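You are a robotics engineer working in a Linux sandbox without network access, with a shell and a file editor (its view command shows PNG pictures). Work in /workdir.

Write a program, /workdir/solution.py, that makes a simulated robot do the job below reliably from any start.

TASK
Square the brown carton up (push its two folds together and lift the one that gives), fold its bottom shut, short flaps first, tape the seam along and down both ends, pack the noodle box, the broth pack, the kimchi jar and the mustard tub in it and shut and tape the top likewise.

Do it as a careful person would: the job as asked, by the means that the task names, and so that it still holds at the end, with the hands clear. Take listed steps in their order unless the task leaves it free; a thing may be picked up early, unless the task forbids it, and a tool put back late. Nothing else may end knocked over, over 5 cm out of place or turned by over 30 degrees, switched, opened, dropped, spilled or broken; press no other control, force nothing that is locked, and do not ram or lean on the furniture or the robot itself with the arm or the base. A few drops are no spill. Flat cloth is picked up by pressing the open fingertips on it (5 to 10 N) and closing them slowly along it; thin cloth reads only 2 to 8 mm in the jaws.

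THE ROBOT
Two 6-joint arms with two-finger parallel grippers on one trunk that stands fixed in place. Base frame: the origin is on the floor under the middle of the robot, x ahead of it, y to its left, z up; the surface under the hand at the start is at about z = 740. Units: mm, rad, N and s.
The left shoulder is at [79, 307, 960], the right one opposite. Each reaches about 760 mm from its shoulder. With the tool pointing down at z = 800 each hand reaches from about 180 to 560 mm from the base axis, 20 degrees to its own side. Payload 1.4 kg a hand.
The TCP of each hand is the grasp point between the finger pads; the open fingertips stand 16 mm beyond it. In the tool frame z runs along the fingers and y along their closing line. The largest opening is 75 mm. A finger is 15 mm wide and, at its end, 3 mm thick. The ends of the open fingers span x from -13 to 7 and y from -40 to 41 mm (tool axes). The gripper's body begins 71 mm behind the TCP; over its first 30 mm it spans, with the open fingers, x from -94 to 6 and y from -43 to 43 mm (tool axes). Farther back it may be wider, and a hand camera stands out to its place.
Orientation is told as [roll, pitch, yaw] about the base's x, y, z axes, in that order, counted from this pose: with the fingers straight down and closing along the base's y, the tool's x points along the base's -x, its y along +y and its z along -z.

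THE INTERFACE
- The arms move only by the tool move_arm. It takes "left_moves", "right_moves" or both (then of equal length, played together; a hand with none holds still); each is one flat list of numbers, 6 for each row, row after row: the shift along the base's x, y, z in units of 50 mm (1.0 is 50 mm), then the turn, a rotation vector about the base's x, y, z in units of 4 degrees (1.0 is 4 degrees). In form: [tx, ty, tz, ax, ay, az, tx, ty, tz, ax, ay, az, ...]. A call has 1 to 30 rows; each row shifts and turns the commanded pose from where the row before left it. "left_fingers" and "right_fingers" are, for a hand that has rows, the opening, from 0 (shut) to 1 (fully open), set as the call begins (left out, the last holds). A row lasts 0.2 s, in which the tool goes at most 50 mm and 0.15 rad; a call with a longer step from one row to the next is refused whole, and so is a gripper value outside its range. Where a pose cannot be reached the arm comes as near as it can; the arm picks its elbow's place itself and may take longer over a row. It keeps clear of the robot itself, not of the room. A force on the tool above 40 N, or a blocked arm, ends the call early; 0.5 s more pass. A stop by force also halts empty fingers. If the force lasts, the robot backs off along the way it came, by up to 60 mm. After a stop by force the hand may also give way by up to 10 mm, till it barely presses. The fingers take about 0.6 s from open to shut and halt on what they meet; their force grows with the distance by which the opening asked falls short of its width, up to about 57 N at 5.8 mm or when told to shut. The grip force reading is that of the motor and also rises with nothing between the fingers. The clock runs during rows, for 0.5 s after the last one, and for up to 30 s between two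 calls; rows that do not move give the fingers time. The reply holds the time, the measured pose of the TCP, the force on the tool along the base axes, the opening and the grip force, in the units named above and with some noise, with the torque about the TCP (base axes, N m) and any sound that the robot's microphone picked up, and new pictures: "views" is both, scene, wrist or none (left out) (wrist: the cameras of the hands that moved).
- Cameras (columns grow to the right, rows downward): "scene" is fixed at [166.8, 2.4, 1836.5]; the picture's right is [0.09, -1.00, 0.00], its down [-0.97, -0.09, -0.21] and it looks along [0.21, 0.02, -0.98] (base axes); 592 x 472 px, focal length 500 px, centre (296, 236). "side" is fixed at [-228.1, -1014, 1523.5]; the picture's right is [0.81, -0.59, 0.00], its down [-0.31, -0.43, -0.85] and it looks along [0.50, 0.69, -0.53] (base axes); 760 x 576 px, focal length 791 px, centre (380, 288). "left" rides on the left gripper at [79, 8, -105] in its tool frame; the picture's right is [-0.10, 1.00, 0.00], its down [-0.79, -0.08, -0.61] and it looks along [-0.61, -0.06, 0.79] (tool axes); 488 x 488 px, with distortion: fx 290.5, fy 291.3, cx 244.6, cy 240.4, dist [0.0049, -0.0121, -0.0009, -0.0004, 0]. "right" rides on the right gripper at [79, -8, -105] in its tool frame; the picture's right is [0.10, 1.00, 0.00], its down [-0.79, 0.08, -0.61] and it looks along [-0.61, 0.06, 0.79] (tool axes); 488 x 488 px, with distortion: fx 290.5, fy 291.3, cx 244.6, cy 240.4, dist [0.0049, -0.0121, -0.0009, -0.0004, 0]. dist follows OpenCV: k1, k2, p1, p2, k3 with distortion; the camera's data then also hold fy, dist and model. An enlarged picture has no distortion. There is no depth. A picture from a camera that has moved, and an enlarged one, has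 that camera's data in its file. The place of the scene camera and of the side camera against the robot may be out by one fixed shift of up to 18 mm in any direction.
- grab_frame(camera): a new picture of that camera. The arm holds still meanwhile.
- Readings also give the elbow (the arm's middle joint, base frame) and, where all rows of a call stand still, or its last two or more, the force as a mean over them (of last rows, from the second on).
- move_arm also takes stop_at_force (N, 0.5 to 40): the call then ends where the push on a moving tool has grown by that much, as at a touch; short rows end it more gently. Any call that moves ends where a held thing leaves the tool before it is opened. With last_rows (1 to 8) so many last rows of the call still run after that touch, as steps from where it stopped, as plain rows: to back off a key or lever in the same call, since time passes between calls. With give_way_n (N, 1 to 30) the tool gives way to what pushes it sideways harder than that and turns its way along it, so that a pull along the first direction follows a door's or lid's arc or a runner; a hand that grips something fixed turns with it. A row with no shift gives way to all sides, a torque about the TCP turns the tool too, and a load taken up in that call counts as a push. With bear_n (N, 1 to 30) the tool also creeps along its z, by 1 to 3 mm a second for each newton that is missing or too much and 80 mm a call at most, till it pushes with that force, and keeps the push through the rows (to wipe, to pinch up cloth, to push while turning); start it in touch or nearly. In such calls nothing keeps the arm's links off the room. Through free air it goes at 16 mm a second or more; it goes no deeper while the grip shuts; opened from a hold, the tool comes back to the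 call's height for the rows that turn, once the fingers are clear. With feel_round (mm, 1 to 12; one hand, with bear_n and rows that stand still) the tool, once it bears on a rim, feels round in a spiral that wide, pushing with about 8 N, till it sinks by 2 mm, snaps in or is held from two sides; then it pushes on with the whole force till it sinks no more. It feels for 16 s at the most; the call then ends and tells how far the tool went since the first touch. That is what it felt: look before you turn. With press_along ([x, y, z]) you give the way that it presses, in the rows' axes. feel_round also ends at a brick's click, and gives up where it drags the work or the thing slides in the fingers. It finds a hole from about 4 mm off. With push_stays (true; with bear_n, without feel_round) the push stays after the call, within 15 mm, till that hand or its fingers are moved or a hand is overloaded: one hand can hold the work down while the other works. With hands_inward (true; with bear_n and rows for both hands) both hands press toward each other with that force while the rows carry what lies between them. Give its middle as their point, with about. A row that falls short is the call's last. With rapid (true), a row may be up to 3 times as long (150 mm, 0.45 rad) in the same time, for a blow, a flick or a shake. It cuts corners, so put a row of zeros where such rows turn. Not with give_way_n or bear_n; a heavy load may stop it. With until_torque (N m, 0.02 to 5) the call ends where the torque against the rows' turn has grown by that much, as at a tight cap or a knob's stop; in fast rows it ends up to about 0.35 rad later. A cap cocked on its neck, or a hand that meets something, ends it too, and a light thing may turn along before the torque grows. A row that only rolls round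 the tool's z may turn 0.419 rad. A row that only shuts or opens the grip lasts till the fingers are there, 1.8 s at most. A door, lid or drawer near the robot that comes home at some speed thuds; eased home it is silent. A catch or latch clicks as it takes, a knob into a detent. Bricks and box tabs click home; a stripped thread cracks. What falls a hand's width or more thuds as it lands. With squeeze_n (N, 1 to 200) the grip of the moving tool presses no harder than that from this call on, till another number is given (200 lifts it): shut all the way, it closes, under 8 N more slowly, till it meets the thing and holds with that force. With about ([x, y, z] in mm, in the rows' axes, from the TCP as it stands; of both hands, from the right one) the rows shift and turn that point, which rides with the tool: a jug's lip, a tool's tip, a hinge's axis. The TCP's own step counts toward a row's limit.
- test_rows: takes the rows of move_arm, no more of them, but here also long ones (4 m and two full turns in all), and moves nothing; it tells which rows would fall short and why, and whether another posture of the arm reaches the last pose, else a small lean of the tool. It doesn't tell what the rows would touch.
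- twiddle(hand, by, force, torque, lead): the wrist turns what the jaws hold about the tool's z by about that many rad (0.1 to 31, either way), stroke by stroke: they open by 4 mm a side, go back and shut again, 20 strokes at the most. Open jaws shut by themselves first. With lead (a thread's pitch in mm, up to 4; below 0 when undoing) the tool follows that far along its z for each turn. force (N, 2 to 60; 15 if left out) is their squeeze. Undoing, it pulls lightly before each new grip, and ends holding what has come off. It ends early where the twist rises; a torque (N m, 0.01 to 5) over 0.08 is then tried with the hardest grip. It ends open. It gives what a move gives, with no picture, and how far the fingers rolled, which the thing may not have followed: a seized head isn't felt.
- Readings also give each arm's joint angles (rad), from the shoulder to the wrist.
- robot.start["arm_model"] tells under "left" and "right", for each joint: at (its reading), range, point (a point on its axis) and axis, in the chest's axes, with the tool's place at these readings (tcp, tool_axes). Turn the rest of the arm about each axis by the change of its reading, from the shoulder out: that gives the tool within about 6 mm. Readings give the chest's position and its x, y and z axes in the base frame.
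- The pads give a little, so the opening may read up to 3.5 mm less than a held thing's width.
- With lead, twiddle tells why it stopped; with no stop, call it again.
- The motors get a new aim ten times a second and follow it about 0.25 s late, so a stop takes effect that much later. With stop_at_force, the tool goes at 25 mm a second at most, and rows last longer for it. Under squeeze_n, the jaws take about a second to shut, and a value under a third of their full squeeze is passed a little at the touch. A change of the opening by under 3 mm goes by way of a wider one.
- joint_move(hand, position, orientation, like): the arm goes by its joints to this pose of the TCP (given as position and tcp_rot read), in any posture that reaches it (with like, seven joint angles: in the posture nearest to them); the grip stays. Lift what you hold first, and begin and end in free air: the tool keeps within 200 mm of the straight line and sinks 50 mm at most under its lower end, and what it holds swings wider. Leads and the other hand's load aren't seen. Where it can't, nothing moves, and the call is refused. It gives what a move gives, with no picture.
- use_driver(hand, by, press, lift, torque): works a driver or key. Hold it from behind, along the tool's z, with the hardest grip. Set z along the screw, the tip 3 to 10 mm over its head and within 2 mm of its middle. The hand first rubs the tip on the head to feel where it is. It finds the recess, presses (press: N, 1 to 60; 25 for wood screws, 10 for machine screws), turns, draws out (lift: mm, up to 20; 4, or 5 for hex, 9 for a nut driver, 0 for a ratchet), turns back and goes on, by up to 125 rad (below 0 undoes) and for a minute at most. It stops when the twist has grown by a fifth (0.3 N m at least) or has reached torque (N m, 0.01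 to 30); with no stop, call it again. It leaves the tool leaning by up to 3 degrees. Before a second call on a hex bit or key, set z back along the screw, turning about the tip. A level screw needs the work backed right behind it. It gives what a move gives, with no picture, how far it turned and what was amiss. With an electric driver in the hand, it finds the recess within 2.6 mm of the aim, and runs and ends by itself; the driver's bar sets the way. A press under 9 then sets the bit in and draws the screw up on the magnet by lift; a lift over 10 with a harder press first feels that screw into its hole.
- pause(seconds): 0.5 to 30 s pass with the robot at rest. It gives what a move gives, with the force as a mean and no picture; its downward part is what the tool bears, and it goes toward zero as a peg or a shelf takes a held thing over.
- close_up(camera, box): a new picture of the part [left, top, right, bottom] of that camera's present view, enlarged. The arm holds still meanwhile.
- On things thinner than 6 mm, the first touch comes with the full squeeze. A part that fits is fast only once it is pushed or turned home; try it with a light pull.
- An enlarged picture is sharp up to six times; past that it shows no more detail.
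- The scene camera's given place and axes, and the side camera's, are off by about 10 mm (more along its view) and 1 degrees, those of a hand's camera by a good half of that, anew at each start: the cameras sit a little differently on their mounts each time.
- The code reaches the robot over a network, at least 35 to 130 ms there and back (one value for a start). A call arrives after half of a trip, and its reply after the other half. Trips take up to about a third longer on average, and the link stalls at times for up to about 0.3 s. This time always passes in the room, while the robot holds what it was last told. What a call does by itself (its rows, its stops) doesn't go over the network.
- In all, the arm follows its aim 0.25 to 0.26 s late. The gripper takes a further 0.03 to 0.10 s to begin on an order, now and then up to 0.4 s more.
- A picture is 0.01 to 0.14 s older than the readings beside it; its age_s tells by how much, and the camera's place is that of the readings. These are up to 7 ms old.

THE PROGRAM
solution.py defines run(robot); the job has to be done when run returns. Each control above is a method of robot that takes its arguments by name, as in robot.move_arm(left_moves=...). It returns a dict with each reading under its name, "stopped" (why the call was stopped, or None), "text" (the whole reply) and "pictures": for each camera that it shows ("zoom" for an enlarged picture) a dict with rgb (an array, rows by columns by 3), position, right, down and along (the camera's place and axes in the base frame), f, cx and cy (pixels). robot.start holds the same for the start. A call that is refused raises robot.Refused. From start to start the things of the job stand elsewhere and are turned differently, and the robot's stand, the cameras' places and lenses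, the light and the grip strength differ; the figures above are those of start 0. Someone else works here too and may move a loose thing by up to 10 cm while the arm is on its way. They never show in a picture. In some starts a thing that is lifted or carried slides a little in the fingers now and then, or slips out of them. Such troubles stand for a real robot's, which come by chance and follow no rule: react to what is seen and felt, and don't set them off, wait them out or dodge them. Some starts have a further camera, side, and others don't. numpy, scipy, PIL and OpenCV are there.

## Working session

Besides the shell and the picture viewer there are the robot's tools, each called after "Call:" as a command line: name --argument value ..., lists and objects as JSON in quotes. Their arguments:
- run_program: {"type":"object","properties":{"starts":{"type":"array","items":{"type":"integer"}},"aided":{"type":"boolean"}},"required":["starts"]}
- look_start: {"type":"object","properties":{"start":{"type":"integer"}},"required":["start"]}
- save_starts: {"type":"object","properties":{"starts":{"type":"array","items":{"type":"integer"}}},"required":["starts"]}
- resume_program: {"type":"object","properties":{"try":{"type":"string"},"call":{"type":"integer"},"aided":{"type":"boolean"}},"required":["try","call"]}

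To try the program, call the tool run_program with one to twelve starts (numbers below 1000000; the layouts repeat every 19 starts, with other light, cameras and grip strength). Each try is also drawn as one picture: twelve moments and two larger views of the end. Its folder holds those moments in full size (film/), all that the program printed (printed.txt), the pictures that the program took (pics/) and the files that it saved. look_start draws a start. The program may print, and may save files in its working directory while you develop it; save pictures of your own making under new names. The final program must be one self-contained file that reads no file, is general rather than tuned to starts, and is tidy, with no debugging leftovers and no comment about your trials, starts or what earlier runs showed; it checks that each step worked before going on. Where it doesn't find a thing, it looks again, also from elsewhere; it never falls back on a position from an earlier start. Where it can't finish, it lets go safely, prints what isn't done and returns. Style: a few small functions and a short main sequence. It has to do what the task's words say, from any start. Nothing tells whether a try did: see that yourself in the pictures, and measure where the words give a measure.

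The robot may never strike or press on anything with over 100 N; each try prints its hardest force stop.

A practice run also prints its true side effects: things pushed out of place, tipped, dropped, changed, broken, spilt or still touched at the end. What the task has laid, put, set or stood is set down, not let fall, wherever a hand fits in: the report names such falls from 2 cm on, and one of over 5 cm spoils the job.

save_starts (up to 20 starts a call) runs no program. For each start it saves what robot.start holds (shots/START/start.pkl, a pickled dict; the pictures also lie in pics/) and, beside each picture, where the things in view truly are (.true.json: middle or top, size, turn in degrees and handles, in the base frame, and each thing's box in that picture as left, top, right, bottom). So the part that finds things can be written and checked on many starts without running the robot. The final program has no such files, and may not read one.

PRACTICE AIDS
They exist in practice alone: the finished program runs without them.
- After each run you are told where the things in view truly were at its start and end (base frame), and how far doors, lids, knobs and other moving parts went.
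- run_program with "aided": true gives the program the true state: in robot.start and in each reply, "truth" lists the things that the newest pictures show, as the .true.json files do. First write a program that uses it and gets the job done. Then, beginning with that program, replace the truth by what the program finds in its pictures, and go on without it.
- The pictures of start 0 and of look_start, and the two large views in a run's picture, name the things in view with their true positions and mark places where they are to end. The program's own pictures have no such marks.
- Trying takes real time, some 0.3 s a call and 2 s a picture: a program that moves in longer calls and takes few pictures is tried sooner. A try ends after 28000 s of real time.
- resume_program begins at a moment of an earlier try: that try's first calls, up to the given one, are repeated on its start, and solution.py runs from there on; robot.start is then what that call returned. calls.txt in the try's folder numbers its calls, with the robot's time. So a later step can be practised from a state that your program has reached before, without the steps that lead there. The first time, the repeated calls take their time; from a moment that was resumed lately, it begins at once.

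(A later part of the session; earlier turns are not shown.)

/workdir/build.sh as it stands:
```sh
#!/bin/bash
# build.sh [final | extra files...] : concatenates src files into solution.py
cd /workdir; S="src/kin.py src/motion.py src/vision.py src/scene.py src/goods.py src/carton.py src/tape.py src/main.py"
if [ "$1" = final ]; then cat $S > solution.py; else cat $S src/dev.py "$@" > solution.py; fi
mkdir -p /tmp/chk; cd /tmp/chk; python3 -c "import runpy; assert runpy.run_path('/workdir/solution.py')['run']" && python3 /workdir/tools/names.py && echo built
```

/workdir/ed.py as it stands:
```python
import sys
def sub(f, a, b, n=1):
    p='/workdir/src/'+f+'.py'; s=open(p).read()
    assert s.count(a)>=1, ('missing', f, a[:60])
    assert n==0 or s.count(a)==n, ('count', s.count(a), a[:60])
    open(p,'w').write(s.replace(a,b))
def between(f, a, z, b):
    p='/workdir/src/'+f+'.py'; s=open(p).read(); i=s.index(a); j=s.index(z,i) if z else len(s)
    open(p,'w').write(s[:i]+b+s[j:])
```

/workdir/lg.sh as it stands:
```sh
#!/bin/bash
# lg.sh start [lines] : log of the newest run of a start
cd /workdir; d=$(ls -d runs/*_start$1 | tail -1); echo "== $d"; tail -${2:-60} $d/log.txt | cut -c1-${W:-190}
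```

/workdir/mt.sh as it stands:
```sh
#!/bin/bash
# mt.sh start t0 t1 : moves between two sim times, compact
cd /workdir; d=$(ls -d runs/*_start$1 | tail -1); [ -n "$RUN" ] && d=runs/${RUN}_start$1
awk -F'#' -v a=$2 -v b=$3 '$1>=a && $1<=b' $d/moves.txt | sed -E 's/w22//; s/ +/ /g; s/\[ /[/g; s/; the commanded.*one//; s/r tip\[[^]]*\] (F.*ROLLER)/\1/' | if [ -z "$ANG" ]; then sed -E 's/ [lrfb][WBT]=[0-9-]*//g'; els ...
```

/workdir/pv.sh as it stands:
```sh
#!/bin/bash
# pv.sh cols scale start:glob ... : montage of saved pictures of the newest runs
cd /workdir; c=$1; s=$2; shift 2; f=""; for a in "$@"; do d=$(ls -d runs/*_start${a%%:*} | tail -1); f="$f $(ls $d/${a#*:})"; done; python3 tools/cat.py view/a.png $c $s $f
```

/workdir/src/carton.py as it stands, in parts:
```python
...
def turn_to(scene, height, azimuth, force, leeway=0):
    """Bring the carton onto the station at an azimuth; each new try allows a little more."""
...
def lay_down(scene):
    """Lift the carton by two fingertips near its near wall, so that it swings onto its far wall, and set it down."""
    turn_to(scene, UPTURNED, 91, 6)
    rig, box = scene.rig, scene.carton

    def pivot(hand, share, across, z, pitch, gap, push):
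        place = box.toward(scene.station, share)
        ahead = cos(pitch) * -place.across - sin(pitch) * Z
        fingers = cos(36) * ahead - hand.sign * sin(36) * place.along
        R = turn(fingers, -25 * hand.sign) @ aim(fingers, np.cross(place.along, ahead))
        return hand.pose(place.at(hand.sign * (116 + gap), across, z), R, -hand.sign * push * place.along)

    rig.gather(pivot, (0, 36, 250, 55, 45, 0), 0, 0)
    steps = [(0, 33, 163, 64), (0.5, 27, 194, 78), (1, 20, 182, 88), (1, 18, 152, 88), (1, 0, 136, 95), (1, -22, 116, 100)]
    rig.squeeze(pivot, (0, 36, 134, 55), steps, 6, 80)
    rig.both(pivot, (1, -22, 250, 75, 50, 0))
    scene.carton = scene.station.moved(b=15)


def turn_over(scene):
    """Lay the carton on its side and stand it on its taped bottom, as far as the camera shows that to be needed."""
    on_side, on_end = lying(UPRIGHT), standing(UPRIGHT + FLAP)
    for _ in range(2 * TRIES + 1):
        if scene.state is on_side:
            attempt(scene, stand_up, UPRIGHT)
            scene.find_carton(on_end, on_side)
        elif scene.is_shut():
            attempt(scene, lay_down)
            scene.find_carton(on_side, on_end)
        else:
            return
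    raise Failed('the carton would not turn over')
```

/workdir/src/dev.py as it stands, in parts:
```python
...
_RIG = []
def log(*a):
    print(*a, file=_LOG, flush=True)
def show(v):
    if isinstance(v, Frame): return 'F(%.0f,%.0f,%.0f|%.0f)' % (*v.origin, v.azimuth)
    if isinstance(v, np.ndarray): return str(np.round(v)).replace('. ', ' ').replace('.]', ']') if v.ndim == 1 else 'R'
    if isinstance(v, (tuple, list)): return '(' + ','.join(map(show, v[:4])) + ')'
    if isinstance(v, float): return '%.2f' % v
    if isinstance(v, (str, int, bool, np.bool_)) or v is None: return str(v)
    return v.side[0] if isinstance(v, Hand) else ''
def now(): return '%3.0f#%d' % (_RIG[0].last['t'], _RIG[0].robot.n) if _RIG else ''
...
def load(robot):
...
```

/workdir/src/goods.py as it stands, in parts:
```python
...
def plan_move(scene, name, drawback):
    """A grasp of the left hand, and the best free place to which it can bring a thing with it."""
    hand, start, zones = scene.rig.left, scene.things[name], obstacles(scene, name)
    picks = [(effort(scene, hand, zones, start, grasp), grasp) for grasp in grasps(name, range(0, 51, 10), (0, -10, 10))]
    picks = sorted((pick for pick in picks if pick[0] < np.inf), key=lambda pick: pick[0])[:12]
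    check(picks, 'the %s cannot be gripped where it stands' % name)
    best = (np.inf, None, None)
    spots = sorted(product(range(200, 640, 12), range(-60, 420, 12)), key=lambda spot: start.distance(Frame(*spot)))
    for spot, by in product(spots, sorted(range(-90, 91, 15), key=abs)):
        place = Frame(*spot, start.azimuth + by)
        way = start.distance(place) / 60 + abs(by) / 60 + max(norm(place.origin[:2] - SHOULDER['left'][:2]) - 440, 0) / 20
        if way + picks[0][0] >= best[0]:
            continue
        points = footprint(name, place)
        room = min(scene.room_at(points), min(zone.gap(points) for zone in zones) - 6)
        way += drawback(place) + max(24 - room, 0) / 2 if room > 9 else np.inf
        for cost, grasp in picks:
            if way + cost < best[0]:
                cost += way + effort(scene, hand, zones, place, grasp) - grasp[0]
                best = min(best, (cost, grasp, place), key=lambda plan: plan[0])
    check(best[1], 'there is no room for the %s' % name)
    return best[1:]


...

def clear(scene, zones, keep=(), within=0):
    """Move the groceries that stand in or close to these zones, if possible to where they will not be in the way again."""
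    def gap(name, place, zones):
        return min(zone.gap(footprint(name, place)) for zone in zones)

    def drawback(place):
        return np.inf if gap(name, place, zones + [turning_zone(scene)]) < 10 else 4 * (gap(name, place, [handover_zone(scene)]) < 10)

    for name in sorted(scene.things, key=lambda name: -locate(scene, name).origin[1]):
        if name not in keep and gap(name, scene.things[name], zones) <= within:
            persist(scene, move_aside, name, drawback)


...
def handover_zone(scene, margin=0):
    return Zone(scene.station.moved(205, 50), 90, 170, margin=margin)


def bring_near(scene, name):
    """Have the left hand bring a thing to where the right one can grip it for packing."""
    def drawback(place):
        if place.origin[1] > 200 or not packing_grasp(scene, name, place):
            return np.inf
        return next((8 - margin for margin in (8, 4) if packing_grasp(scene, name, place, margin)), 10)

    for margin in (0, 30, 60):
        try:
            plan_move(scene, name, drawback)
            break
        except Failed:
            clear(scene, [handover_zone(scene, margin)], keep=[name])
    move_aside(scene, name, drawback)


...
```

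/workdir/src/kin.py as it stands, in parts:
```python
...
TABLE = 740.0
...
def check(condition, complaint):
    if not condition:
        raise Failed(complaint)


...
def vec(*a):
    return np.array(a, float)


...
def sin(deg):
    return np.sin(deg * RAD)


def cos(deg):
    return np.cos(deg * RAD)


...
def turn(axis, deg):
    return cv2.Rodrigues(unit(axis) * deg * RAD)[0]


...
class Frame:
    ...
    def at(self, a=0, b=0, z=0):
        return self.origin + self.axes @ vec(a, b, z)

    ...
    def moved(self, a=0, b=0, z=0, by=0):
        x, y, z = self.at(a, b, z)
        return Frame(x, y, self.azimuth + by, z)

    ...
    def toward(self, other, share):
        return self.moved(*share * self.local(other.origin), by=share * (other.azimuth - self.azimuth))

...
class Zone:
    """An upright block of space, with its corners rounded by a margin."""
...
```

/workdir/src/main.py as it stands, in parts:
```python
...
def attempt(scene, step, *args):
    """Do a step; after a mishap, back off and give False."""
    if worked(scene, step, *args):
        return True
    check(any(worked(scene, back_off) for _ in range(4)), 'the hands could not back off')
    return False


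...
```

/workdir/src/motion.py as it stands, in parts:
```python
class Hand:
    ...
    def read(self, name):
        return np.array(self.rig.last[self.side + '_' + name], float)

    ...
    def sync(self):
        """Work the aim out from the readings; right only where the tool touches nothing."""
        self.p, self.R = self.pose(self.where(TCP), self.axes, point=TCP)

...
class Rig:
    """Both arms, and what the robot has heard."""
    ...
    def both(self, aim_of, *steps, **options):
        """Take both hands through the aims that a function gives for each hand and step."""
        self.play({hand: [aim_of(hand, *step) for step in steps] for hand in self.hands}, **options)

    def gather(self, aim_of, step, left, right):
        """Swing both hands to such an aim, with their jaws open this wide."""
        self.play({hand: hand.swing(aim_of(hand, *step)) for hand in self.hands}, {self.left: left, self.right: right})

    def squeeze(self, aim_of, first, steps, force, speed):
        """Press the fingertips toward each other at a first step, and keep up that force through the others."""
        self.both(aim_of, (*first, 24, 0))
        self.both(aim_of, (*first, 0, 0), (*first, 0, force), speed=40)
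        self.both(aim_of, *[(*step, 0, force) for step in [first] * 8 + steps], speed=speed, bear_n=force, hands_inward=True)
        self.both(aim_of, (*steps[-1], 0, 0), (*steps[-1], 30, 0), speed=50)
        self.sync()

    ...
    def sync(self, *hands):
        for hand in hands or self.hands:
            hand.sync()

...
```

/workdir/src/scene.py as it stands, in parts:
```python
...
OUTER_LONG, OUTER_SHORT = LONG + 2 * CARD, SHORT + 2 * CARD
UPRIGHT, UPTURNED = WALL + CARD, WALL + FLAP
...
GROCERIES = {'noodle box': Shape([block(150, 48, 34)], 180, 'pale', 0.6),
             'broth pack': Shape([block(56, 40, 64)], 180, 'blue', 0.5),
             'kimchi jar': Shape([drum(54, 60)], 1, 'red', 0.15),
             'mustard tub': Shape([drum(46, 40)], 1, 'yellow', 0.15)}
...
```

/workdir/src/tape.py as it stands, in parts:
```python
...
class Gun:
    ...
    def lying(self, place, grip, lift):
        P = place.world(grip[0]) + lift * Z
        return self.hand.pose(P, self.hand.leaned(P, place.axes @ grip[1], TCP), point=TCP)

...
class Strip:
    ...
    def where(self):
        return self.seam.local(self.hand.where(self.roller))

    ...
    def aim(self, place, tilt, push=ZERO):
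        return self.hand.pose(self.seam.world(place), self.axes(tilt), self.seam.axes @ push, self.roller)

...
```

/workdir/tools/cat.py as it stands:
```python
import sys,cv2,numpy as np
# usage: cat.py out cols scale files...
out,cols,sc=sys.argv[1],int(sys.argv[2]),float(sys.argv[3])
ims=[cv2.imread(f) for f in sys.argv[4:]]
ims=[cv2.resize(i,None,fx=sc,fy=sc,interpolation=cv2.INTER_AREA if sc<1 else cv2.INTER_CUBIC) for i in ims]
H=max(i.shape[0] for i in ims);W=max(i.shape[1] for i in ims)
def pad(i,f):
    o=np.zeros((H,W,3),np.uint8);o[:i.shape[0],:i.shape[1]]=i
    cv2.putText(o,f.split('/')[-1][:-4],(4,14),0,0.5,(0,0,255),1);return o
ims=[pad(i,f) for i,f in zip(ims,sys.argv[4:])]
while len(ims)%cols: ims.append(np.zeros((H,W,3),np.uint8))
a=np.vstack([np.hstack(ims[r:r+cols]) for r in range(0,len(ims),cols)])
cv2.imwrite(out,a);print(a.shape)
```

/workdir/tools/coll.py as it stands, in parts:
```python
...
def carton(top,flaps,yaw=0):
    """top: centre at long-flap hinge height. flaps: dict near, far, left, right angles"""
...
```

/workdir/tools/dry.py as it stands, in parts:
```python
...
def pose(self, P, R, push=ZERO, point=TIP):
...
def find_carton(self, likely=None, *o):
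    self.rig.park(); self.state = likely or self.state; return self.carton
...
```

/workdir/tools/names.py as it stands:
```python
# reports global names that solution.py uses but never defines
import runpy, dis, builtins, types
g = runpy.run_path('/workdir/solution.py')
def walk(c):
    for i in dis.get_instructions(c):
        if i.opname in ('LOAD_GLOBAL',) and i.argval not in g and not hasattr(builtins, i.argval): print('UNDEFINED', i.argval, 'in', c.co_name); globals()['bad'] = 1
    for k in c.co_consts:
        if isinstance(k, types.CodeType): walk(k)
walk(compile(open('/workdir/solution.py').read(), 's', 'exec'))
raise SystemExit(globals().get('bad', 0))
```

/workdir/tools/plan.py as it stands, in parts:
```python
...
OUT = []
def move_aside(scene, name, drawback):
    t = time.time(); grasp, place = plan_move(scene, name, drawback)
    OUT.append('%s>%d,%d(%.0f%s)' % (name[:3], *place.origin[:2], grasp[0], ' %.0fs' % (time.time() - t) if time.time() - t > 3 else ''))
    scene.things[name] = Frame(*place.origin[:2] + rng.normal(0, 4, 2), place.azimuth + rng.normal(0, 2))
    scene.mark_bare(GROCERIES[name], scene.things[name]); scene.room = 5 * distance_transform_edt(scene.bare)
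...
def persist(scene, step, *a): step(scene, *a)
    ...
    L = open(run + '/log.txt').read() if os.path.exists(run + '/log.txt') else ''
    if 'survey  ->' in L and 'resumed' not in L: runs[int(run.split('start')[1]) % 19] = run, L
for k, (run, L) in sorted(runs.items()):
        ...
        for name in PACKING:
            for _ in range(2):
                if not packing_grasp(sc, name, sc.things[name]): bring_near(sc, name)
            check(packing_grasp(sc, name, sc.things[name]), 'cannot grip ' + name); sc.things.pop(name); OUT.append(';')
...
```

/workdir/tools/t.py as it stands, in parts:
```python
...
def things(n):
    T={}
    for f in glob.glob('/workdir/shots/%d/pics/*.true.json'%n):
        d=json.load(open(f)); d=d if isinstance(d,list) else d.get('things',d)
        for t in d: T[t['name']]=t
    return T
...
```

```bash
cd /workdir && for d in runs/07[013]_start*; do s=$(grep -o "survey  -> None F([0-9,-]*" $d/log.txt | sed 's/.*F(//'); a=$(grep -A1 " lay_down " $d/log.txt | grep find_carton | sed -E 's/.*-> F\(([^)]*)\).*/\1/' | tr '\n' ' '); b=$(grep -A1 " square_up " $d/log.txt | grep find_carton | sed -E 's/.*-> F\(([^)]*)\).*/\1/' | tr '\n' ' '); [ -n "$a" ] && echo "${d##*/} st $s | lay $a| sq $b" | sed 's/,740//g'; done
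```

```text
070_start25 st 400,-121 | lay 377,-118|96 | sq 402,-51|88 
070_start26 st 400,-170 | lay 303,-187|91 | sq 410,-142|86 
070_start31 st 430,-147 | lay 420,-149|90 | sq 437,-118|86 
070_start34 st 400,-163 | lay 376,-121|119 | sq 392,-126|86 
070_start35 st 398,-171 | lay 362,-118|82 | sq 401,-128|88 
071_start21 st 400,-170 | lay 367,-172|95 | sq 409,-139|89 
071_start25 st 400,-121 | lay 378,-118|95 | sq 403,-48|88 
071_start28 st 400,-170 | lay 383,-168|87 | sq 410,-127|88 
071_start29 st 400,-170 | lay 369,-172|93 | sq 405,-123|86 
071_start32 st 400,-170 | lay 379,-166|91 | sq 417,-116|85 
071_start33 st 400,-170 | lay 262,-175|87 | sq 411,-79|87 
071_start34 st 400,-163 | lay 371,-161|91 | sq 395,-124|88 
071_start35 st 398,-171 | lay 338,-123|88 | sq 402,-125|88 
071_start38 st 400,-170 | lay 339,-138|87 | sq 409,-164|88 
071_start39 st 400,-161 | lay 377,-147|92 | sq 394,-93|84 
071_start43 st 400,-151 | lay 373,-154|94 | sq 408,-83|87 
073_start44 st 400,-119 | lay 375,-116|96 | sq 411,-29|89 
073_start45 st 400,-170 | lay 347,-202|92 | sq 408,-123|87 
073_start47 st 400,-170 | lay 374,-172|91 | sq 406,-134|86 
073_start48 st 400,-170 | lay 380,-176|95 | sq 413,-126|86 
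073_start49 st 398,-172 | lay 270,-185|102 | sq 401,-124|88 
073_start50 st 416,-158 | lay 258,-163|90 | sq 429,-106|85 
073_start51 st 400,-170 | lay 376,-170|91 | sq 413,-110|87 
073_start52 st 400,-170 | lay 279,-189|93 | sq 404,-102|87 
073_start57 st 400,-170 | lay 357,-193|125 | sq 404,-167|87 
```

```bash
cd /workdir && W=250 ./lg.sh 46 400 | head -16; ./pv.sh 1 1 46:s05_box* 2>/dev/null || ls runs/073_start46/*.jpg | head
```

```text
== runs/073_start46
tips [ 4 21 -0]0.50 [4 8 0]0.52
 13#6 place_camera  -> None [-13  -6   0]
 19#8 find_limits  -> None F(565,-108,740|0)F(205,-108,740|0)
 23#10   wrist red tape F(322,-400,740|11) true ([320.0, -400.0, 769.0], 8.0, 0)
 24#11 survey  -> None F(400,-90,740|90)nooF(541,232,740|-3)[541.0, 230.0, 757.0] broF(497,373,740|-40)[497.0, 374.0, 772.0] kimF(385,235,740|0)[381.0, 232.0, 770.0] musF(254,257,740|-0)[249.0, 254.0, 760.0]
 25#12 ======== SAVED step 1
 25#12 plan_move kimchi jar -> ((0.00,[ 0  0 41],R),F(440,312,740|0)) 
 33#14   wrist kimchi j F(380,231,746|-0) true ([381.0, 232.0, 770.0], -80.0, 0)
 35#16   wrist kimchi j F(379,230,743|-0) true ([381.0, 232.0, 770.0], -80.0, 0)
 40#19 pick_up l kimchi jar (0.00,[ 0  0 41],R) 875 -> None w52.8 mount[-14 -10  18]
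 49#23 let_go l 40 -> None [442 314 785]
 54#27 find_carton  -> F(323,-83,740|102) h9 misfit 1.0 
 54#27 plan_move noodle box FAILED Failed there is no room for the noodle box
 60#28 back_off  -> None 
 60#29 find_carton  -> F(323,-83,740|102) h9 misfit 0.9 
(708, 888, 3)
```

```bash
cd /workdir && for n in 44 45 47 48 49 50 51 52; do echo "-- $n"; awk '/ lay_down l tip/{c++} c==1' runs/073_start$n/moves.txt | sed -n '3,5p' | sed -E 's/ +/ /g; s/\[ /[/g; s/ w0//g; s/ [lr]W=[0-9]*//g; s/ [lr]B=[0-9]*//g; s/^ ?[0-9]*#[0-9]* squeeze//' | cut -c1-150; done; ./pv.sh 2 0.7 50:$(cd runs/073_start50; grep -n "" /dev/null; ls s*_box.jpg | sed -n 12p) 49:$(cd runs/073_start49; ls s*_box.jpg | sed -n 12p)
```

```text
-- 44
 l tip[358 5 874] F[0 7 2] | r tip[371 -229 874] F[0 -7 -2] BOX[400 -114 872 90] bB=91
 l tip[415 -4 860] F[-4 10 2] | r tip[424 -237 857] F[-2 -8 1] BOX[408 -122 818 95]
 l tip[421 27 855] F[3 -1 -1] | r tip[425 -266 857] F[-0 -0 -0] BOX[409 -122 818 94]
-- 45
 l tip[360 -53 877] F[-0 4 -0] | r tip[353 -277 877] F[-1 -5 -1] BOX[398 -164 872 87]
 l tip[412 -97 902] F[-2 0 13] | r tip[412 -240 893] F[-2 0 11] BOX[382 -178 818 89]
 l tip[420 -50 868] F[-0 0 0] | r tip[411 -273 892] F[-1 1 15] 
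-- 47
 l tip[354 -55 880] F[1 4 -0] | r tip[355 -278 876] F[0 -4 -0] BOX[394 -169 871 88]
 l tip[420 -58 857] F[-2 8 1] | r tip[422 -281 857] F[-2 -8 3] BOX[412 -170 818 87]
 l tip[421 -30 855] F[1 0 -1] | r tip[423 -310 856] F[-1 0 1] 
-- 48
 l tip[358 -53 873] F[-0 8 1] | r tip[371 -289 873] F[-0 -8 -1] BOX[396 -172 872 94]
 l tip[417 -56 858] F[-3 9 2] | r tip[426 -290 855] F[-1 -7 1] BOX[412 -178 818 95]
 l tip[421 -27 852] F[3 -0 -1] | r tip[423 -318 857] F[-2 1 -0] BOX[412 -177 818 94]
-- 49
 l tip[355 -55 877] F[-1 6 0] | r tip[351 -280 876] F[-1 -5 -1] BOX[398 -168 872 87]
 l tip[417 -90 896] F[2 12 18] | r tip[421 -245 892] F[1 -0 12] BOX[357 -172 829 93]
 l tip[417 -44 860] F[1 -1 -0] | r tip[417 -301 860] F[-2 1 -1] BOX[308 -174 818 102]
-- 50
 l tip[377 -40 879] F[-1 6 -2] | r tip[384 -262 879] F[-1 -4 0] BOX[341 -145 872 91]
 l tip[433 -78 897] F[1 10 17] | r tip[437 -227 892] F[2 -2 12] BOX[392 -158 904 92]
 l tip[438 -36 865] F[-2 0 0] | r tip[436 -279 864] F[-2 0 0] BOX[339 -151 903 95]
-- 51
 l tip[364 -50 878] F[0 6 3] | r tip[370 -278 878] F[0 -5 -1] BOX[401 -166 872 89]
 l tip[420 -57 862] F[-3 10 2] | r tip[422 -284 860] F[-2 -7 4] BOX[410 -172 818 90]
 l tip[423 -28 856] F[3 -0 0] | r tip[424 -313 859] F[-2 1 0] BOX[410 -172 818 90]
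-- 52
 l tip[354 -51 882] F[-0 4 1] | r tip[346 -271 880] F[-0 -5 -1] BOX[394 -158 872 87]
 l tip[423 -91 868] F[-2 1 1] | r tip[423 -248 869] F[-2 -0 -1] BOX[320 -183 818 92]
 l tip[420 -46 856] F[2 -1 -0] | r tip[421 -292 858] F[-1 1 0] 
(496, 1244, 3)
```

```bash
cd /workdir && grep "SAVED step 6" runs/073_start{49,50,52,45,57}/log.txt && cat > exp/lay1.py <<'EOF'
def tr():
    T = _RIG[0].robot.seen
    return ' '.join('%s%s' % (n[:2] + n.split()[1][0], show(vec(*T[n]['centre']))) for n in ('front wall', 'back wall', 'front bottom flap', 'left wall', 'right wall') if n in T)
def _squeeze(self, aim_of, first, steps, force, speed):
    self.both(aim_of, (*first, 24, 0))
    self.both(aim_of, (*first, 0, 0), (*first, 0, force), speed=40)
    for k, step in enumerate([first] + steps):
        self.both(aim_of, *[(*step, 0, force)] * (8 if k == 0 else 1), speed=speed, bear_n=force, hands_inward=True)
        log(now(), show(self.left.where()), show(self.left.read('force')), show(self.right.where()), show(self.right.read('force')), tr())
    self.both(aim_of, (*steps[-1], 0, 0), (*steps[-1], 30, 0), speed=50)
    self.sync()
def run(robot):
    scene, k = load(robot)
    for n in scene.rig.hands: n.table = TABLE
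    turn_to(scene, UPTURNED, 91, 6)
    Rig.squeeze = _squeeze
    lay_down(scene)
    scene.find_carton(lying(UPRIGHT))
EOF
./build.sh exp/lay1.py
```

```text
runs/073_start49/log.txt:468#226 ======== SAVED step 6
runs/073_start50/log.txt:435#211 ======== SAVED step 6
runs/073_start52/log.txt:426#212 ======== SAVED step 6
runs/073_start45/log.txt:456#219 ======== SAVED step 6
runs/073_start57/log.txt:538#242 ======== SAVED step 6
built
```

Call:
resume_program --try "073_start49" --call 226 --aided true

```text
start 49: the program ran to its end; ended at 538 s after 37 calls; force stops 0; side effects: none; picture: runs/074_start49/film.png
truly, at the start (base frame, mm): brown carton middle [315.0, -206.0, 742.0], turned -92.0 degrees; noodle box middle [350.0, 59.0, 757.0], turned -86.0 degrees; brown carton inside top [265.0, -204.0, 818.0], turned -92.0 degrees; broth pack middle [442.0, -8.0, 772.0], turned 45.0 degrees; kimchi jar middle [220.0, -1.0, 770.0], turned -58.0 degrees; mustard tub middle [429.0, 169.0, 760.0], turned -130.0 degrees; brown carton back wall middle [309.0, -356.0, 751.0], turned to 178.0 degrees (shut 90.0, open 0.0); brown carton back top flap middle [403.0, -360.0, 751.0], turned to 0.0 degrees (shut 90.0, open 0.0); brown carton right wall middle [308.0, -391.0, 744.0], turned to 2.0 degrees (shut 90.0, open 0.0); brown carton left wall middle [316.0, -171.0, 748.0], turned to 2.0 degrees (shut 90.0, open 0.0); brown carton back bottom flap middle [215.0, -352.0, 751.0], turned to 0.0 degrees (shut 90.0, open 0.0); brown carton right top flap middle [397.0, -395.0, 744.0], turned to -0.0 degrees (shut 90.0, open 0.0); brown carton front top flap middle [409.0, -210.0, 742.0], turned to 0.0 degrees (shut 90.0, open 0.0);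 brown carton left top flap middle [406.0, -175.0, 748.0], turned to 0.0 degrees (shut 90.0, open 0.0); brown carton right bottom flap middle [218.0, -388.0, 744.0], turned to -0.0 degrees (shut 90.0, open 0.0); brown carton front bottom flap middle [221.0, -203.0, 742.0], turned to 0.0 degrees (shut 90.0, open 0.0)
truly, at the end (base frame, mm): brown carton middle [375.0, -149.0, 895.0], turned -87.0 degrees; noodle box middle [271.0, 126.0, 757.0], turned 4.0 degrees; brown carton inside top [425.0, -147.0, 819.0], turned -87.0 degrees; broth pack middle [478.0, 100.0, 772.0], turned 43.0 degrees; kimchi jar middle [218.0, 46.0, 770.0], turned -59.0 degrees; mustard tub middle [429.0, 169.0, 760.0], turned -130.0 degrees; tie ring middle [258.0, 435.0, 746.0], turned -45.0 degrees; red tape gun middle [406.0, -533.0, 769.0], turned 37.0 degrees; brown carton right top flap middle [292.0, -269.0, 819.0], turned to 0.1 degrees (shut 90.0, open 0.0); cup washer foot middle [435.0, 385.0, 759.0], turned -90.0 degrees; splash pan middle [275.0, 260.0, 749.0], turned -78.0 degrees; brown carton right wall middle [381.0, -264.0, 818.0], turned to 87.4 degrees (shut 90.0, open 0.0); brown carton front top flap middle [282.0, -154.0, 895.0], turned to 0.2 degrees (shut 90.0, open 0.0); pickled radish pot middle [155.0, -895.0, 763.0], turned -90.0 degrees; bean sprout pot middle [245.0, -895.0, 763.0], turned -90.0 degrees; kimchi pot middle [65.0, -895.0, 763.0], turned -90.0 degrees
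truly, parts that move: brown carton back wall turns from 90 (shut) to 0 (open) degrees: 178 at the start, 45 to 178 on the way, 92.6 at the end; brown carton back top flap turns from 90 (shut) to 0 (open) degrees: 0 at the start, -0.7 to 2.1 on the way, -0.7 at the end; brown carton right wall turns from 90 (shut) to 0 (open) degrees: 2 at the start, 2 to 135 on the way, 87.4 at the end; brown carton left wall turns from 90 (shut) to 0 (open) degrees: 2 at the start, 2 to 135 on the way, 87.4 at the end; brown carton back bottom flap turns from 90 (shut) to 0 (open) degrees: 0 at the start, -33.7 to 90.4 on the way, 90.2 at the end; brown carton right top flap turns from 90 (shut) to 0 (open) degrees: -0 at the start, -0 to 0.1 on the way, 0.1 at the end; brown carton front top flap turns from 90 (shut) to 0 (open) degrees: 0 at the start, 0 to 4.3 on the way, 0.2 at the end; brown carton left top flap turns from 90 (shut) to 0 (open) degrees: 0 at the start, 0 to 0 on the way, 0 at the end
```

```bash
cd /workdir; sed -E 's/ +/ /g; s/\[ /[/g' runs/074_start49/log.txt | cut -c1-200 | tail -14; RUN=073 W=200 ./mt.sh 49 483 512 | grep -E "squeeze|lay_down"
```

```text
504#243 [394 -62 905] [2 6 1] [393 -281 903] [-0 -7 2] baw[481 -174 871] frb[366 -164 927] lew[408 -57 871] riw[400 -280 871]
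505#244 [394 -63 905] [3 6 3] [395 -281 903] [-2 -6 -2] baw[482 -174 871] frb[367 -164 927] lew[409 -57 871] riw[403 -280 872]
506#245 [394 -63 905] [2 8 2] [399 -282 903] [-2 -7 2] baw[484 -173 871] frb[368 -165 927] lew[408 -57 871] riw[406 -281 871]
509#247 swivel 187.00 F(398,-172,740|93) 6 -> None 
513#249 find_carton -> F(402,-169,740|94) h190 misfit 2.6 rW=87 rB=94 fB=90
524#253 [357 -61 877] [-1 9 1] [375 -284 876] [1 -8 1] baw[487 -169 871] frb[372 -167 927] lew[406 -57 871] riw[415 -281 871]
525#254 [359 -59 902] [-2 6 -1] [377 -283 905] [-1 -6 0] baw[485 -169 871] frb[385 -164 951] lew[406 -57 885] riw[415 -280 892]
526#255 [367 -68 943] [-2 1 0] [375 -273 941] [1 -0 1] baw[371 -172 742] frb[425 -161 858] lew[362 -57 819] riw[379 -280 819]
527#256 [380 -79 934] [-1 1 -1] [376 -264 932] [-1 1 -0] baw[371 -172 742] frb[425 -161 857] lew[362 -57 818] riw[379 -280 818]
528#257 [382 -84 907] [-0 1 1] [378 -259 903] [0 0 1] baw[371 -173 742] frb[426 -162 857] lew[362 -58 818] riw[379 -281 818]
529#258 [389 -91 903] [-3 6 9] [389 -252 896] [-2 -4 8] baw[375 -178 742] frb[430 -169 857] lew[369 -63 818] riw[380 -287 818]
530#259 [412 -103 901] [-2 0 12] [407 -237 894] [-2 -0 12] baw[378 -177 742] frb[433 -167 857] lew[372 -62 818] riw[385 -286 818]
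533#261 lay_down -> None 
538#263 find_carton (,,,) -> F(334,-149,740|94) h157 misfit 2.2 rW=87 rB=93
484#231 squeeze l tip[404 -32 902] F[1 -1 0] w0 | r tip[390 -311 904] F[-1 0 -0] w0 BOX[397 -166 871 86]
496#235 lay_down l tip[357 -5 990] F[0 2 1] w0 | r tip[350 -329 989] F[0 0 0] w0 BOX[397 -166 871 86]
497#236 squeeze l tip[356 -27 875] F[0 -0 0] w0 | r tip[352 -308 875] F[1 -0 0] w0 
499#237 squeeze l tip[355 -55 877] F[-1 6 0] w0 | r tip[351 -280 876] F[-1 -5 -1] w0 BOX[398 -168 872 87]
504#238 squeeze l tip[417 -90 896] F[2 12 18] w0 | r tip[421 -245 892] F[1 -0 12] w0 BOX[357 -172 829 93]
505#239 squeeze l tip[417 -44 860] F[1 -1 -0] w0 | r tip[417 -301 860] F[-2 1 -1] w0 BOX[308 -174 818 102]
506#240 lay_down l tip[419 -3 985] F[2 -1 1] w0 | r tip[420 -339 986] F[-1 1 -1] w0 
```

```bash
cd /workdir && cat > exp/lay2.py <<'EOF'
def tr():
    T = _RIG[0].robot.seen
    return ' '.join('%s%s' % (n[:2] + n.split()[1][0], show(vec(*T[n]['centre']))) for n in ('front wall', 'back wall', 'left wall', 'right wall') if n in T)
def lay_down(scene, a, z0, force, cut=None):
    rig, box = scene.rig, scene.carton
    def pivot(hand, share, across, z, pitch, gap, push):
        place = box.toward(scene.station, share)
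        ahead = cos(pitch) * -place.across - sin(pitch) * Z
        fingers = cos(36) * ahead - hand.sign * sin(36) * place.along
        R = turn(fingers, -25 * hand.sign) @ aim(fingers, np.cross(place.along, ahead))
        return hand.pose(place.at(hand.sign * (116 + gap), across, z), R, -hand.sign * push * place.along)
    rig.gather(pivot, (0, a, 250, 55, 45, 0), 0, 0)
    peak = np.hypot(78 + a, z0) + 18; end = 80 + a
    steps = [(0, a - 3, z0 + 29, 64), (0.5, 27, peak, 78), (1, 20, peak - 12, 88), (1, 18, end + 36, 88), (1, 0, end + 20, 95), (1, -22, end, 100)]
    first = (0, a, z0, 55)
    rig.both(pivot, (*first, 24, 0))
    rig.both(pivot, (*first, 0, 0), (*first, 0, force), speed=40)
    def st(): log(now(), show(rig.left.where()), show(rig.left.read('force')), show(rig.right.where()), show(rig.right.read('force')), tr())
    st()
    rig.both(pivot, *[(*step, 0, force) for step in [first] * 8 + steps[:cut]], speed=80, bear_n=force, hands_inward=True)
    st()
    if cut:
        for _ in range(4): rig.both(pivot, (*steps[cut - 1], 0, force)); st()
        return
    rig.both(pivot, (*steps[-1], 0, 0), (*steps[-1], 30, 0), speed=50)
    st()
def run(robot):
    scene, k = load(robot)
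    turn_to(scene, UPTURNED, 91, 6)
    lay_down(scene, *ARGS)
EOF
echo "ARGS = (24, 128, 10, 3)" > exp/args.py; ./build.sh exp/lay2.py exp/args.py
```

```text
built
```

Call:
resume_program --try "073_start49" --call 226 --aided true

```text
start 49: the program ran to its end; ended at 505 s after 17 calls; force stops 0; side effects: carton right is still touched; carton left is still touched; picture: runs/075_start49/film.png
truly, at the start (base frame, mm): brown carton middle [315.0, -206.0, 742.0], turned -92.0 degrees; noodle box middle [350.0, 59.0, 757.0], turned -86.0 degrees; brown carton inside top [265.0, -204.0, 818.0], turned -92.0 degrees; broth pack middle [442.0, -8.0, 772.0], turned 45.0 degrees; kimchi jar middle [220.0, -1.0, 770.0], turned -58.0 degrees; mustard tub middle [429.0, 169.0, 760.0], turned -130.0 degrees; brown carton back wall middle [309.0, -356.0, 751.0], turned to 178.0 degrees (shut 90.0, open 0.0); brown carton back top flap middle [403.0, -360.0, 751.0], turned to 0.0 degrees (shut 90.0, open 0.0); brown carton right wall middle [308.0, -391.0, 744.0], turned to 2.0 degrees (shut 90.0, open 0.0); brown carton left wall middle [316.0, -171.0, 748.0], turned to 2.0 degrees (shut 90.0, open 0.0); brown carton back bottom flap middle [215.0, -352.0, 751.0], turned to 0.0 degrees (shut 90.0, open 0.0); brown carton right top flap middle [397.0, -395.0, 744.0], turned to -0.0 degrees (shut 90.0, open 0.0); brown carton front top flap middle [409.0, -210.0, 742.0], turned to 0.0 degrees (shut 90.0, open 0.0); brown carton left top flap middle [406.0, -175.0, 748.0], turned to 0.0 degrees (shut 90.0, open 0.0); brown carton right bottom flap middle [218.0, -388.0, 744.0], turned to -0.0 degrees (shut 90.0, open 0.0); brown carton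 front bottom flap middle [221.0, -203.0, 742.0], turned to 0.0 degrees (shut 90.0, open 0.0)
truly, at the end (base frame, mm): brown carton middle [386.0, -162.0, 945.0], turned -90.0 degrees; noodle box middle [271.0, 126.0, 757.0], turned 4.0 degrees; broth pack middle [478.0, 100.0, 772.0], turned 43.0 degrees; kimchi jar middle [218.0, 46.0, 770.0], turned -59.0 degrees; mustard tub middle [429.0, 169.0, 760.0], turned -130.0 degrees; brown carton right wall middle [374.0, -284.0, 881.0], turned to 87.4 degrees (shut 90.0, open 0.0); brown carton left wall middle [375.0, -61.0, 859.0], turned to 87.4 degrees (shut 90.0, open 0.0); brown carton right bottom flap middle [423.0, -247.0, 869.0], turned to 92.6 degrees (shut 90.0, open 0.0); brown carton left bottom flap middle [422.0, -100.0, 857.0], turned to 95.6 degrees (shut 90.0, open 0.0); brown carton left top flap middle [286.0, -60.0, 872.0], turned to 0.0 degrees (shut 90.0, open 0.0); brown carton right top flap middle [285.0, -282.0, 894.0], turned to 0.1 degrees (shut 90.0, open 0.0); brown carton front bottom flap middle [435.0, -167.0, 900.0], turned to 90.3 degrees (shut 90.0, open 0.0); brown carton front top flap middle [293.0, -160.0, 959.0], turned to 0.8 degrees (shut 90.0, open 0.0); brown carton back bottom flap middle [423.0, -181.0, 824.0], turned to 90.3 degrees (shut 90.0, open 0.0); brown carton back wall middle [363.0, -183.0, 795.0], turned to 92.6 degrees (shut 90.0, open 0.0); brown carton back top flap middle [270.0, -182.0, 809.0], turned to 0.3 degrees (shut 90.0, open 0.0)
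truly, parts that move: brown carton back wall turns from 90 (shut) to 0 (open) degrees: 178 at the start, 92.6 to 178 on the way, 92.6 at the end; brown carton back top flap turns from 90 (shut) to 0 (open) degrees: 0 at the start, 0 to 0.3 on the way, 0.3 at the end; brown carton right wall turns from 90 (shut) to 0 (open) degrees: 2 at the start, 2 to 87.4 on the way, 87.4 at the end; brown carton left wall turns from 90 (shut) to 0 (open) degrees: 2 at the start, 2 to 87.4 on the way, 87.4 at the end; brown carton back bottom flap turns from 90 (shut) to 0 (open) degrees: 0 at the start, 0 to 90.4 on the way, 90.3 at the end; brown carton right top flap turns from 90 (shut) to 0 (open) degrees: -0 at the start, -0 to 0.1 on the way, 0.1 at the end; brown carton front top flap turns from 90 (shut) to 0 (open) degrees: 0 at the start, 0 to 0.9 on the way, 0.8 at the end; brown carton left top flap turns from 90 (shut) to 0 (open) degrees: 0 at the start, 0 to 0 on the way, 0 at the end
```

```bash
cd /workdir; sed -E 's/ +/ /g; s/\[ /[/g' $(ls -d runs/*start49 | tail -1)/log.txt | cut -c1-200 | tail -7
```

```text
490#235 find_carton -> F(393,-168,740|89) h190 misfit 2.9 rW=87 rB=94 fB=90 bB=90
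499#238 [367 -56 872] [-0 10 -1] [363 -279 872] [-1 -8 -0] baw[476 -175 873] lew[405 -56 871] riw[393 -279 874]
502#239 [373 -58 907] [-2 11 -1] [380 -282 914] [-1 -10 -1] baw[362 -183 795] lew[374 -61 859] riw[374 -284 881]
503#240 [373 -58 907] [-2 11 -2] [380 -282 914] [-1 -10 1] baw[363 -183 795] lew[374 -61 859] riw[374 -284 881]
504#241 [373 -58 907] [-2 11 -1] [380 -282 914] [-1 -10 1] baw[363 -183 795] lew[374 -61 859] riw[374 -284 881]
505#242 [373 -58 907] [-1 10 -2] [380 -282 914] [-1 -11 1] baw[363 -183 795] lew[375 -61 859] riw[374 -284 881]
506#243 [373 -58 907] [-1 11 -2] [380 -282 914] [-1 -10 0] baw[363 -183 795] lew[375 -61 859] riw[374 -284 881]
```

```bash
cd /workdir && echo "ARGS = (8, 142, 10)" > exp/args.py; ./build.sh exp/lay2.py exp/args.py
```

```text
built
```

Call:
resume_program --try "073_start49" --call 226 --aided true

```text
start 49: the program ran to its end; ended at 506 s after 14 calls; force stops 0; side effects: none; picture: runs/076_start49/film.png
truly, at the start (base frame, mm): brown carton middle [315.0, -206.0, 742.0], turned -92.0 degrees; noodle box middle [350.0, 59.0, 757.0], turned -86.0 degrees; brown carton inside top [265.0, -204.0, 818.0], turned -92.0 degrees; broth pack middle [442.0, -8.0, 772.0], turned 45.0 degrees; kimchi jar middle [220.0, -1.0, 770.0], turned -58.0 degrees; mustard tub middle [429.0, 169.0, 760.0], turned -130.0 degrees; brown carton back wall middle [309.0, -356.0, 751.0], turned to 178.0 degrees (shut 90.0, open 0.0); brown carton back top flap middle [403.0, -360.0, 751.0], turned to 0.0 degrees (shut 90.0, open 0.0); brown carton right wall middle [308.0, -391.0, 744.0], turned to 2.0 degrees (shut 90.0, open 0.0); brown carton left wall middle [316.0, -171.0, 748.0], turned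 to 2.0 degrees (shut 90.0, open 0.0); brown carton back bottom flap middle [215.0, -352.0, 751.0], turned to 0.0 degrees (shut 90.0, open 0.0); brown carton right top flap middle [397.0, -395.0, 744.0], turned to -0.0 degrees (shut 90.0, open 0.0); brown carton front top flap middle [409.0, -210.0, 742.0], turned to 0.0 degrees (shut 90.0, open 0.0); brown carton left top flap middle [406.0, -175.0, 748.0], turned to 0.0 degrees (shut 90.0, open 0.0); brown carton right bottom flap middle [218.0, -388.0, 744.0], turned to -0.0 degrees (shut 90.0, open 0.0); brown carton front bottom flap middle [221.0, -203.0, 742.0], turned to 0.0 degrees (shut 90.0, open 0.0)
truly, at the end (base frame, mm): brown carton middle [403.0, -167.0, 895.0], turned -89.0 degrees; noodle box middle [271.0, 126.0, 757.0], turned 4.0 degrees; broth pack middle [478.0, 100.0, 772.0], turned 43.0 degrees; kimchi jar middle [218.0, 46.0, 770.0], turned -59.0 degrees; mustard tub middle [429.0, 169.0, 760.0], turned -130.0 degrees; brown carton left wall middle [400.0, -59.0, 818.0], turned to 87.4 degrees (shut 90.0, open 0.0); brown carton right wall middle [405.0, -282.0, 818.0], turned to 87.4 degrees (shut 90.0, open 0.0); brown carton left bottom flap middle [449.0, -96.0, 820.0], turned to 95.8 degrees (shut 90.0, open 0.0); brown carton right bottom flap middle [454.0, -243.0, 817.0], turned to 92.8 degrees (shut 90.0, open 0.0); brown carton left top flap middle [310.0, -60.0, 818.0], turned to 0.0 degrees (shut 90.0, open 0.0); brown carton right top flap middle [315.0, -284.0, 819.0], turned to 0.1 degrees (shut 90.0, open 0.0); brown carton front bottom flap middle [458.0, -166.0, 857.0], turned to 90.3 degrees (shut 90.0, open 0.0); brown carton back bottom flap middle [458.0, -173.0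, 780.0], turned to 90.3 degrees (shut 90.0, open 0.0); brown carton back wall middle [403.0, -174.0, 742.0], turned to 92.6 degrees (shut 90.0, open 0.0); brown carton front top flap middle [309.0, -169.0, 895.0], turned to 0.8 degrees (shut 90.0, open 0.0); red tape gun middle [406.0, -533.0, 769.0], turned 37.0 degrees
truly, parts that move: brown carton back wall turns from 90 (shut) to 0 (open) degrees: 178 at the start, 92.6 to 178 on the way, 92.6 at the end; brown carton back top flap turns from 90 (shut) to 0 (open) degrees: 0 at the start, 0 to 0 on the way, 0 at the end; brown carton right wall turns from 90 (shut) to 0 (open) degrees: 2 at the start, 2 to 87.4 on the way, 87.4 at the end; brown carton left wall turns from 90 (shut) to 0 (open) degrees: 2 at the start, 2 to 87.4 on the way, 87.4 at the end; brown carton back bottom flap turns from 90 (shut) to 0 (open) degrees: 0 at the start, 0 to 90.4 on the way, 90.3 at the end; brown carton right top flap turns from 90 (shut) to 0 (open) degrees: -0 at the start, -0 to 0.1 on the way, 0.1 at the end; brown carton front top flap turns from 90 (shut) to 0 (open) degrees: 0 at the start, 0 to 0.8 on the way, 0.8 at the end; brown carton left top flap turns from 90 (shut) to 0 (open) degrees: 0 at the start, 0 to 0 on the way, 0 at the end
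```

```bash
cd /workdir; sed -E 's/ +/ /g; s/\[ /[/g' $(ls -d runs/*start49 | tail -1)/log.txt | cut -c1-200 | tail -3
```

```text
499#238 [384 -56 886] [0 11 -0] [375 -279 887] [0 -10 -0] baw[474 -174 873] lew[405 -54 871] riw[391 -277 875]
504#239 [406 -62 836] [-4 13 4] [418 -285 832] [-2 -12 1] baw[401 -176 742] lew[398 -61 818] riw[403 -284 818]
506#240 [416 -30 827] [1 -0 0] [419 -314 829] [-2 1 -0] baw[403 -174 742] lew[400 -59 818] riw[405 -282 818]
```

```bash
cd /workdir && python3 - <<'EOF'
exec(open('/workdir/ed.py').read())
between('carton', "    rig.gather(pivot, (0, 36, 250", "def turn_over(", '''    rig.gather(pivot, (0, 20, 250, 55, 45, 0), 0, 0)
    steps = [(0, 17, 161, 64), (0.5, 24, 186, 78), (1, 20, 174, 88), (1, 18, 136, 88), (1, 0, 120, 95), (1, -22, 99, 100)]
    rig.squeeze(pivot, (0, 20, 132, 55), steps, 10, 80)
    rig.both(pivot, (1, -22, 250, 75, 50, 0))
    scene.carton = scene.station.moved(b=25)


''')
sub('carton', """        if scene.state is on_side:
            attempt(""", """        if scene.state is on_side:
            if abs(scene.carton.azimuth - 90) > 14:
                turn_to(scene, OUTER_SHORT, 90, 6, leeway=7)
            attempt(""")
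EOF
./pv.sh 1 1 46:s05_box*
```

```text
(708, 888, 3)
```

View /workdir/view/a.png

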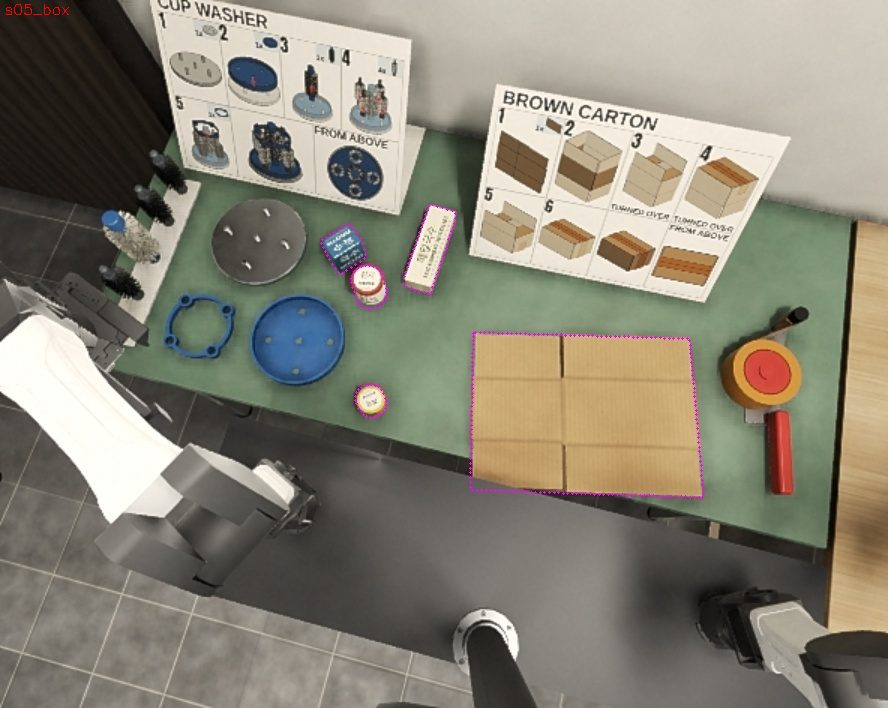

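```bash
cd /workdir && python3 - <<'EOF'
exec(open('/workdir/ed.py').read())
sub('goods', '"""A grasp of the left hand, and the best free place to which it can bring a thing with it."""', '"""A grasp of the left hand and the best free place to which it can bring a thing with it, or None."""')
sub('goods', """    check(picks, 'the %s cannot be gripped where it stands' % name)
    best = (np.inf, None, None)
""", """    best = (np.inf, None)
""")
sub('goods', "    for spot, by in product(spots, sorted(range(-90, 91, 15), key=abs)):", "    for spot, by in product(spots if picks else [], sorted(range(-90, 91, 15), key=abs)):")
sub('goods', """                best = min(best, (cost, grasp, place), key=lambda plan: plan[0])
    check(best[1], 'there is no room for the %s' % name)
    return best[1:]""", """                best = min(best, (cost, (grasp, place)), key=lambda plan: plan[0])
    return best[1]""")
sub('goods', """    grasp, place = plan_move(scene, name, drawback)
""", """    plan = plan_move(scene, name, drawback)
    check(plan, 'there is no room to move the %s' % name)
    grasp, place = plan
""")
sub('goods', '''def clear(scene, zones, keep=(), within=0):''', '''def make_room(scene, name, drawback, crowds, keep=()):
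    """As long as a thing cannot be moved, clear the others out of ever wider zones."""
    for zones in crowds:
        if plan_move(scene, name, drawback):
            return
        clear(scene, zones, [*keep, name])


def clear(scene, zones, keep=(), within=0):''')
sub('goods', """            persist(scene, move_aside, name, drawback)
""", """            crowds = [zones + [Zone(scene.things[name], *GROCERIES[name].size[:2], margin=margin)] for margin in (45, 90)]
            make_room(scene, name, drawback, crowds, keep)
            persist(scene, move_aside, name, drawback)
""")
between('goods', "    for margin in (0, 30, 60):\n        try:", "    move_aside(scene, name, drawback)\n\n\ndef find_packed", "    make_room(scene, name, drawback, [[handover_zone(scene, margin)] for margin in (0, 30, 60)])\n")
s = open('/workdir/tools/plan.py').read()
s = s.replace("t = time.time(); grasp, place = plan_move(scene, name, drawback)", "t = time.time(); plan = plan_move(scene, name, drawback); check(plan, 'no room for ' + name); grasp, place = plan")
s = s.replace("runs[int(run.split('start')[1]) % 19] = run, L", "runs[int(run.split('start')[1]) % 19] = run, L")
s = s.replace("for _ in range(2):\n                if not packing", "for _ in range(4):\n                if not packing")
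open('/workdir/tools/plan.py','w').write(s)
EOF
sed -n '/^def plan_move/,/^def locate/p' src/goods.py; (time timeout 560 python3 tools/plan.py 1 8 2>&1 | cut -c1-330) & (timeout 560 python3 tools/plan.py 2 8 12 2>&1 | cut -c1-330); wait
```

```text
def plan_move(scene, name, drawback):
    """A grasp of the left hand and the best free place to which it can bring a thing with it, or None."""
    hand, start, zones = scene.rig.left, scene.things[name], obstacles(scene, name)
    picks = [(effort(scene, hand, zones, start, grasp), grasp) for grasp in grasps(name, range(0, 51, 10), (0, -10, 10))]
    picks = sorted((pick for pick in picks if pick[0] < np.inf), key=lambda pick: pick[0])[:12]
    best = (np.inf, None)
    spots = sorted(product(range(200, 640, 12), range(-60, 420, 12)), key=lambda spot: start.distance(Frame(*spot)))
    for spot, by in product(spots if picks else [], sorted(range(-90, 91, 15), key=abs)):
        place = Frame(*spot, start.azimuth + by)
        way = start.distance(place) / 60 + abs(by) / 60 + max(norm(place.origin[:2] - SHOULDER['left'][:2]) - 440, 0) / 20
        if way + picks[0][0] >= best[0]:
            continue
        points = footprint(name, place)
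        room = min(scene.room_at(points), min(zone.gap(points) for zone in zones) - 6)
        way += drawback(place) + max(24 - room, 0) / 2 if room > 9 else np.inf
        for cost, grasp in picks:
            if way + cost < best[0]:
                cost += way + effort(scene, hand, zones, place, grasp) - grasp[0]
                best = min(best, (cost, (grasp, place)), key=lambda plan: plan[0])
    return best[1]


def locate(scene, name):
{'noo': 'F(541,232,740|-2.8)', 'bro': 'F(497,373,740|-39.7)', 'kim': 'F(385,234,740|0.1)', 'mus': 'F(254,256,740|-0.1)'} F(323,-83,740|102.4) F(565,-108,740|0.0) F(205,-108,740|0.0)
8 073_start46 F(400,-90,740|90.0) kim>440,312(0 4s) kim>332,276(0 6s) bro>452,396(0) noo>500,312(1 3s) drag | noo>380,120(0) ; bro>320,156(0) ; kim>284,168(0) ; mus>248,192(0) ;
{'noo': 'F(541,232,740|-2.8)', 'bro': 'F(497,373,740|-39.7)', 'kim': 'F(385,234,740|0.1)', 'mus': 'F(254,256,740|-0.1)'} F(323,-83,740|102.4) F(565,-108,740|0.0) F(205,-108,740|0.0)
8 073_start46 F(400,-90,740|90.0) kim>440,312(0 4s) kim>332,276(0 6s) bro>452,396(0) noo>500,312(1 3s) drag | noo>308,168(0) ; bro>320,156(0) ; kim>284,168(0) ; mus>248,192(0) ;
{'noo': 'F(418,11,740|-6.4)', 'bro': 'F(655,65,740|49.8)', 'kim': 'F(399,103,740|-0.3)', 'mus': 'F(564,72,740|-0.2)'} F(520,-249,740|91.3) F(662,-274,740|1.9) F(296,-286,740|1.9)
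12 073_start50 F(416,-158,740|90.0) mus>476,144(2) noo>572,204(0 3s) drag | kim>332,156(0 5s) kim>320,348(0 6s) mus>500,180(0 7s) FAILED no room for noodle box
real	0m51.743s
user	0m50.941s
sys	0m0.084s
```

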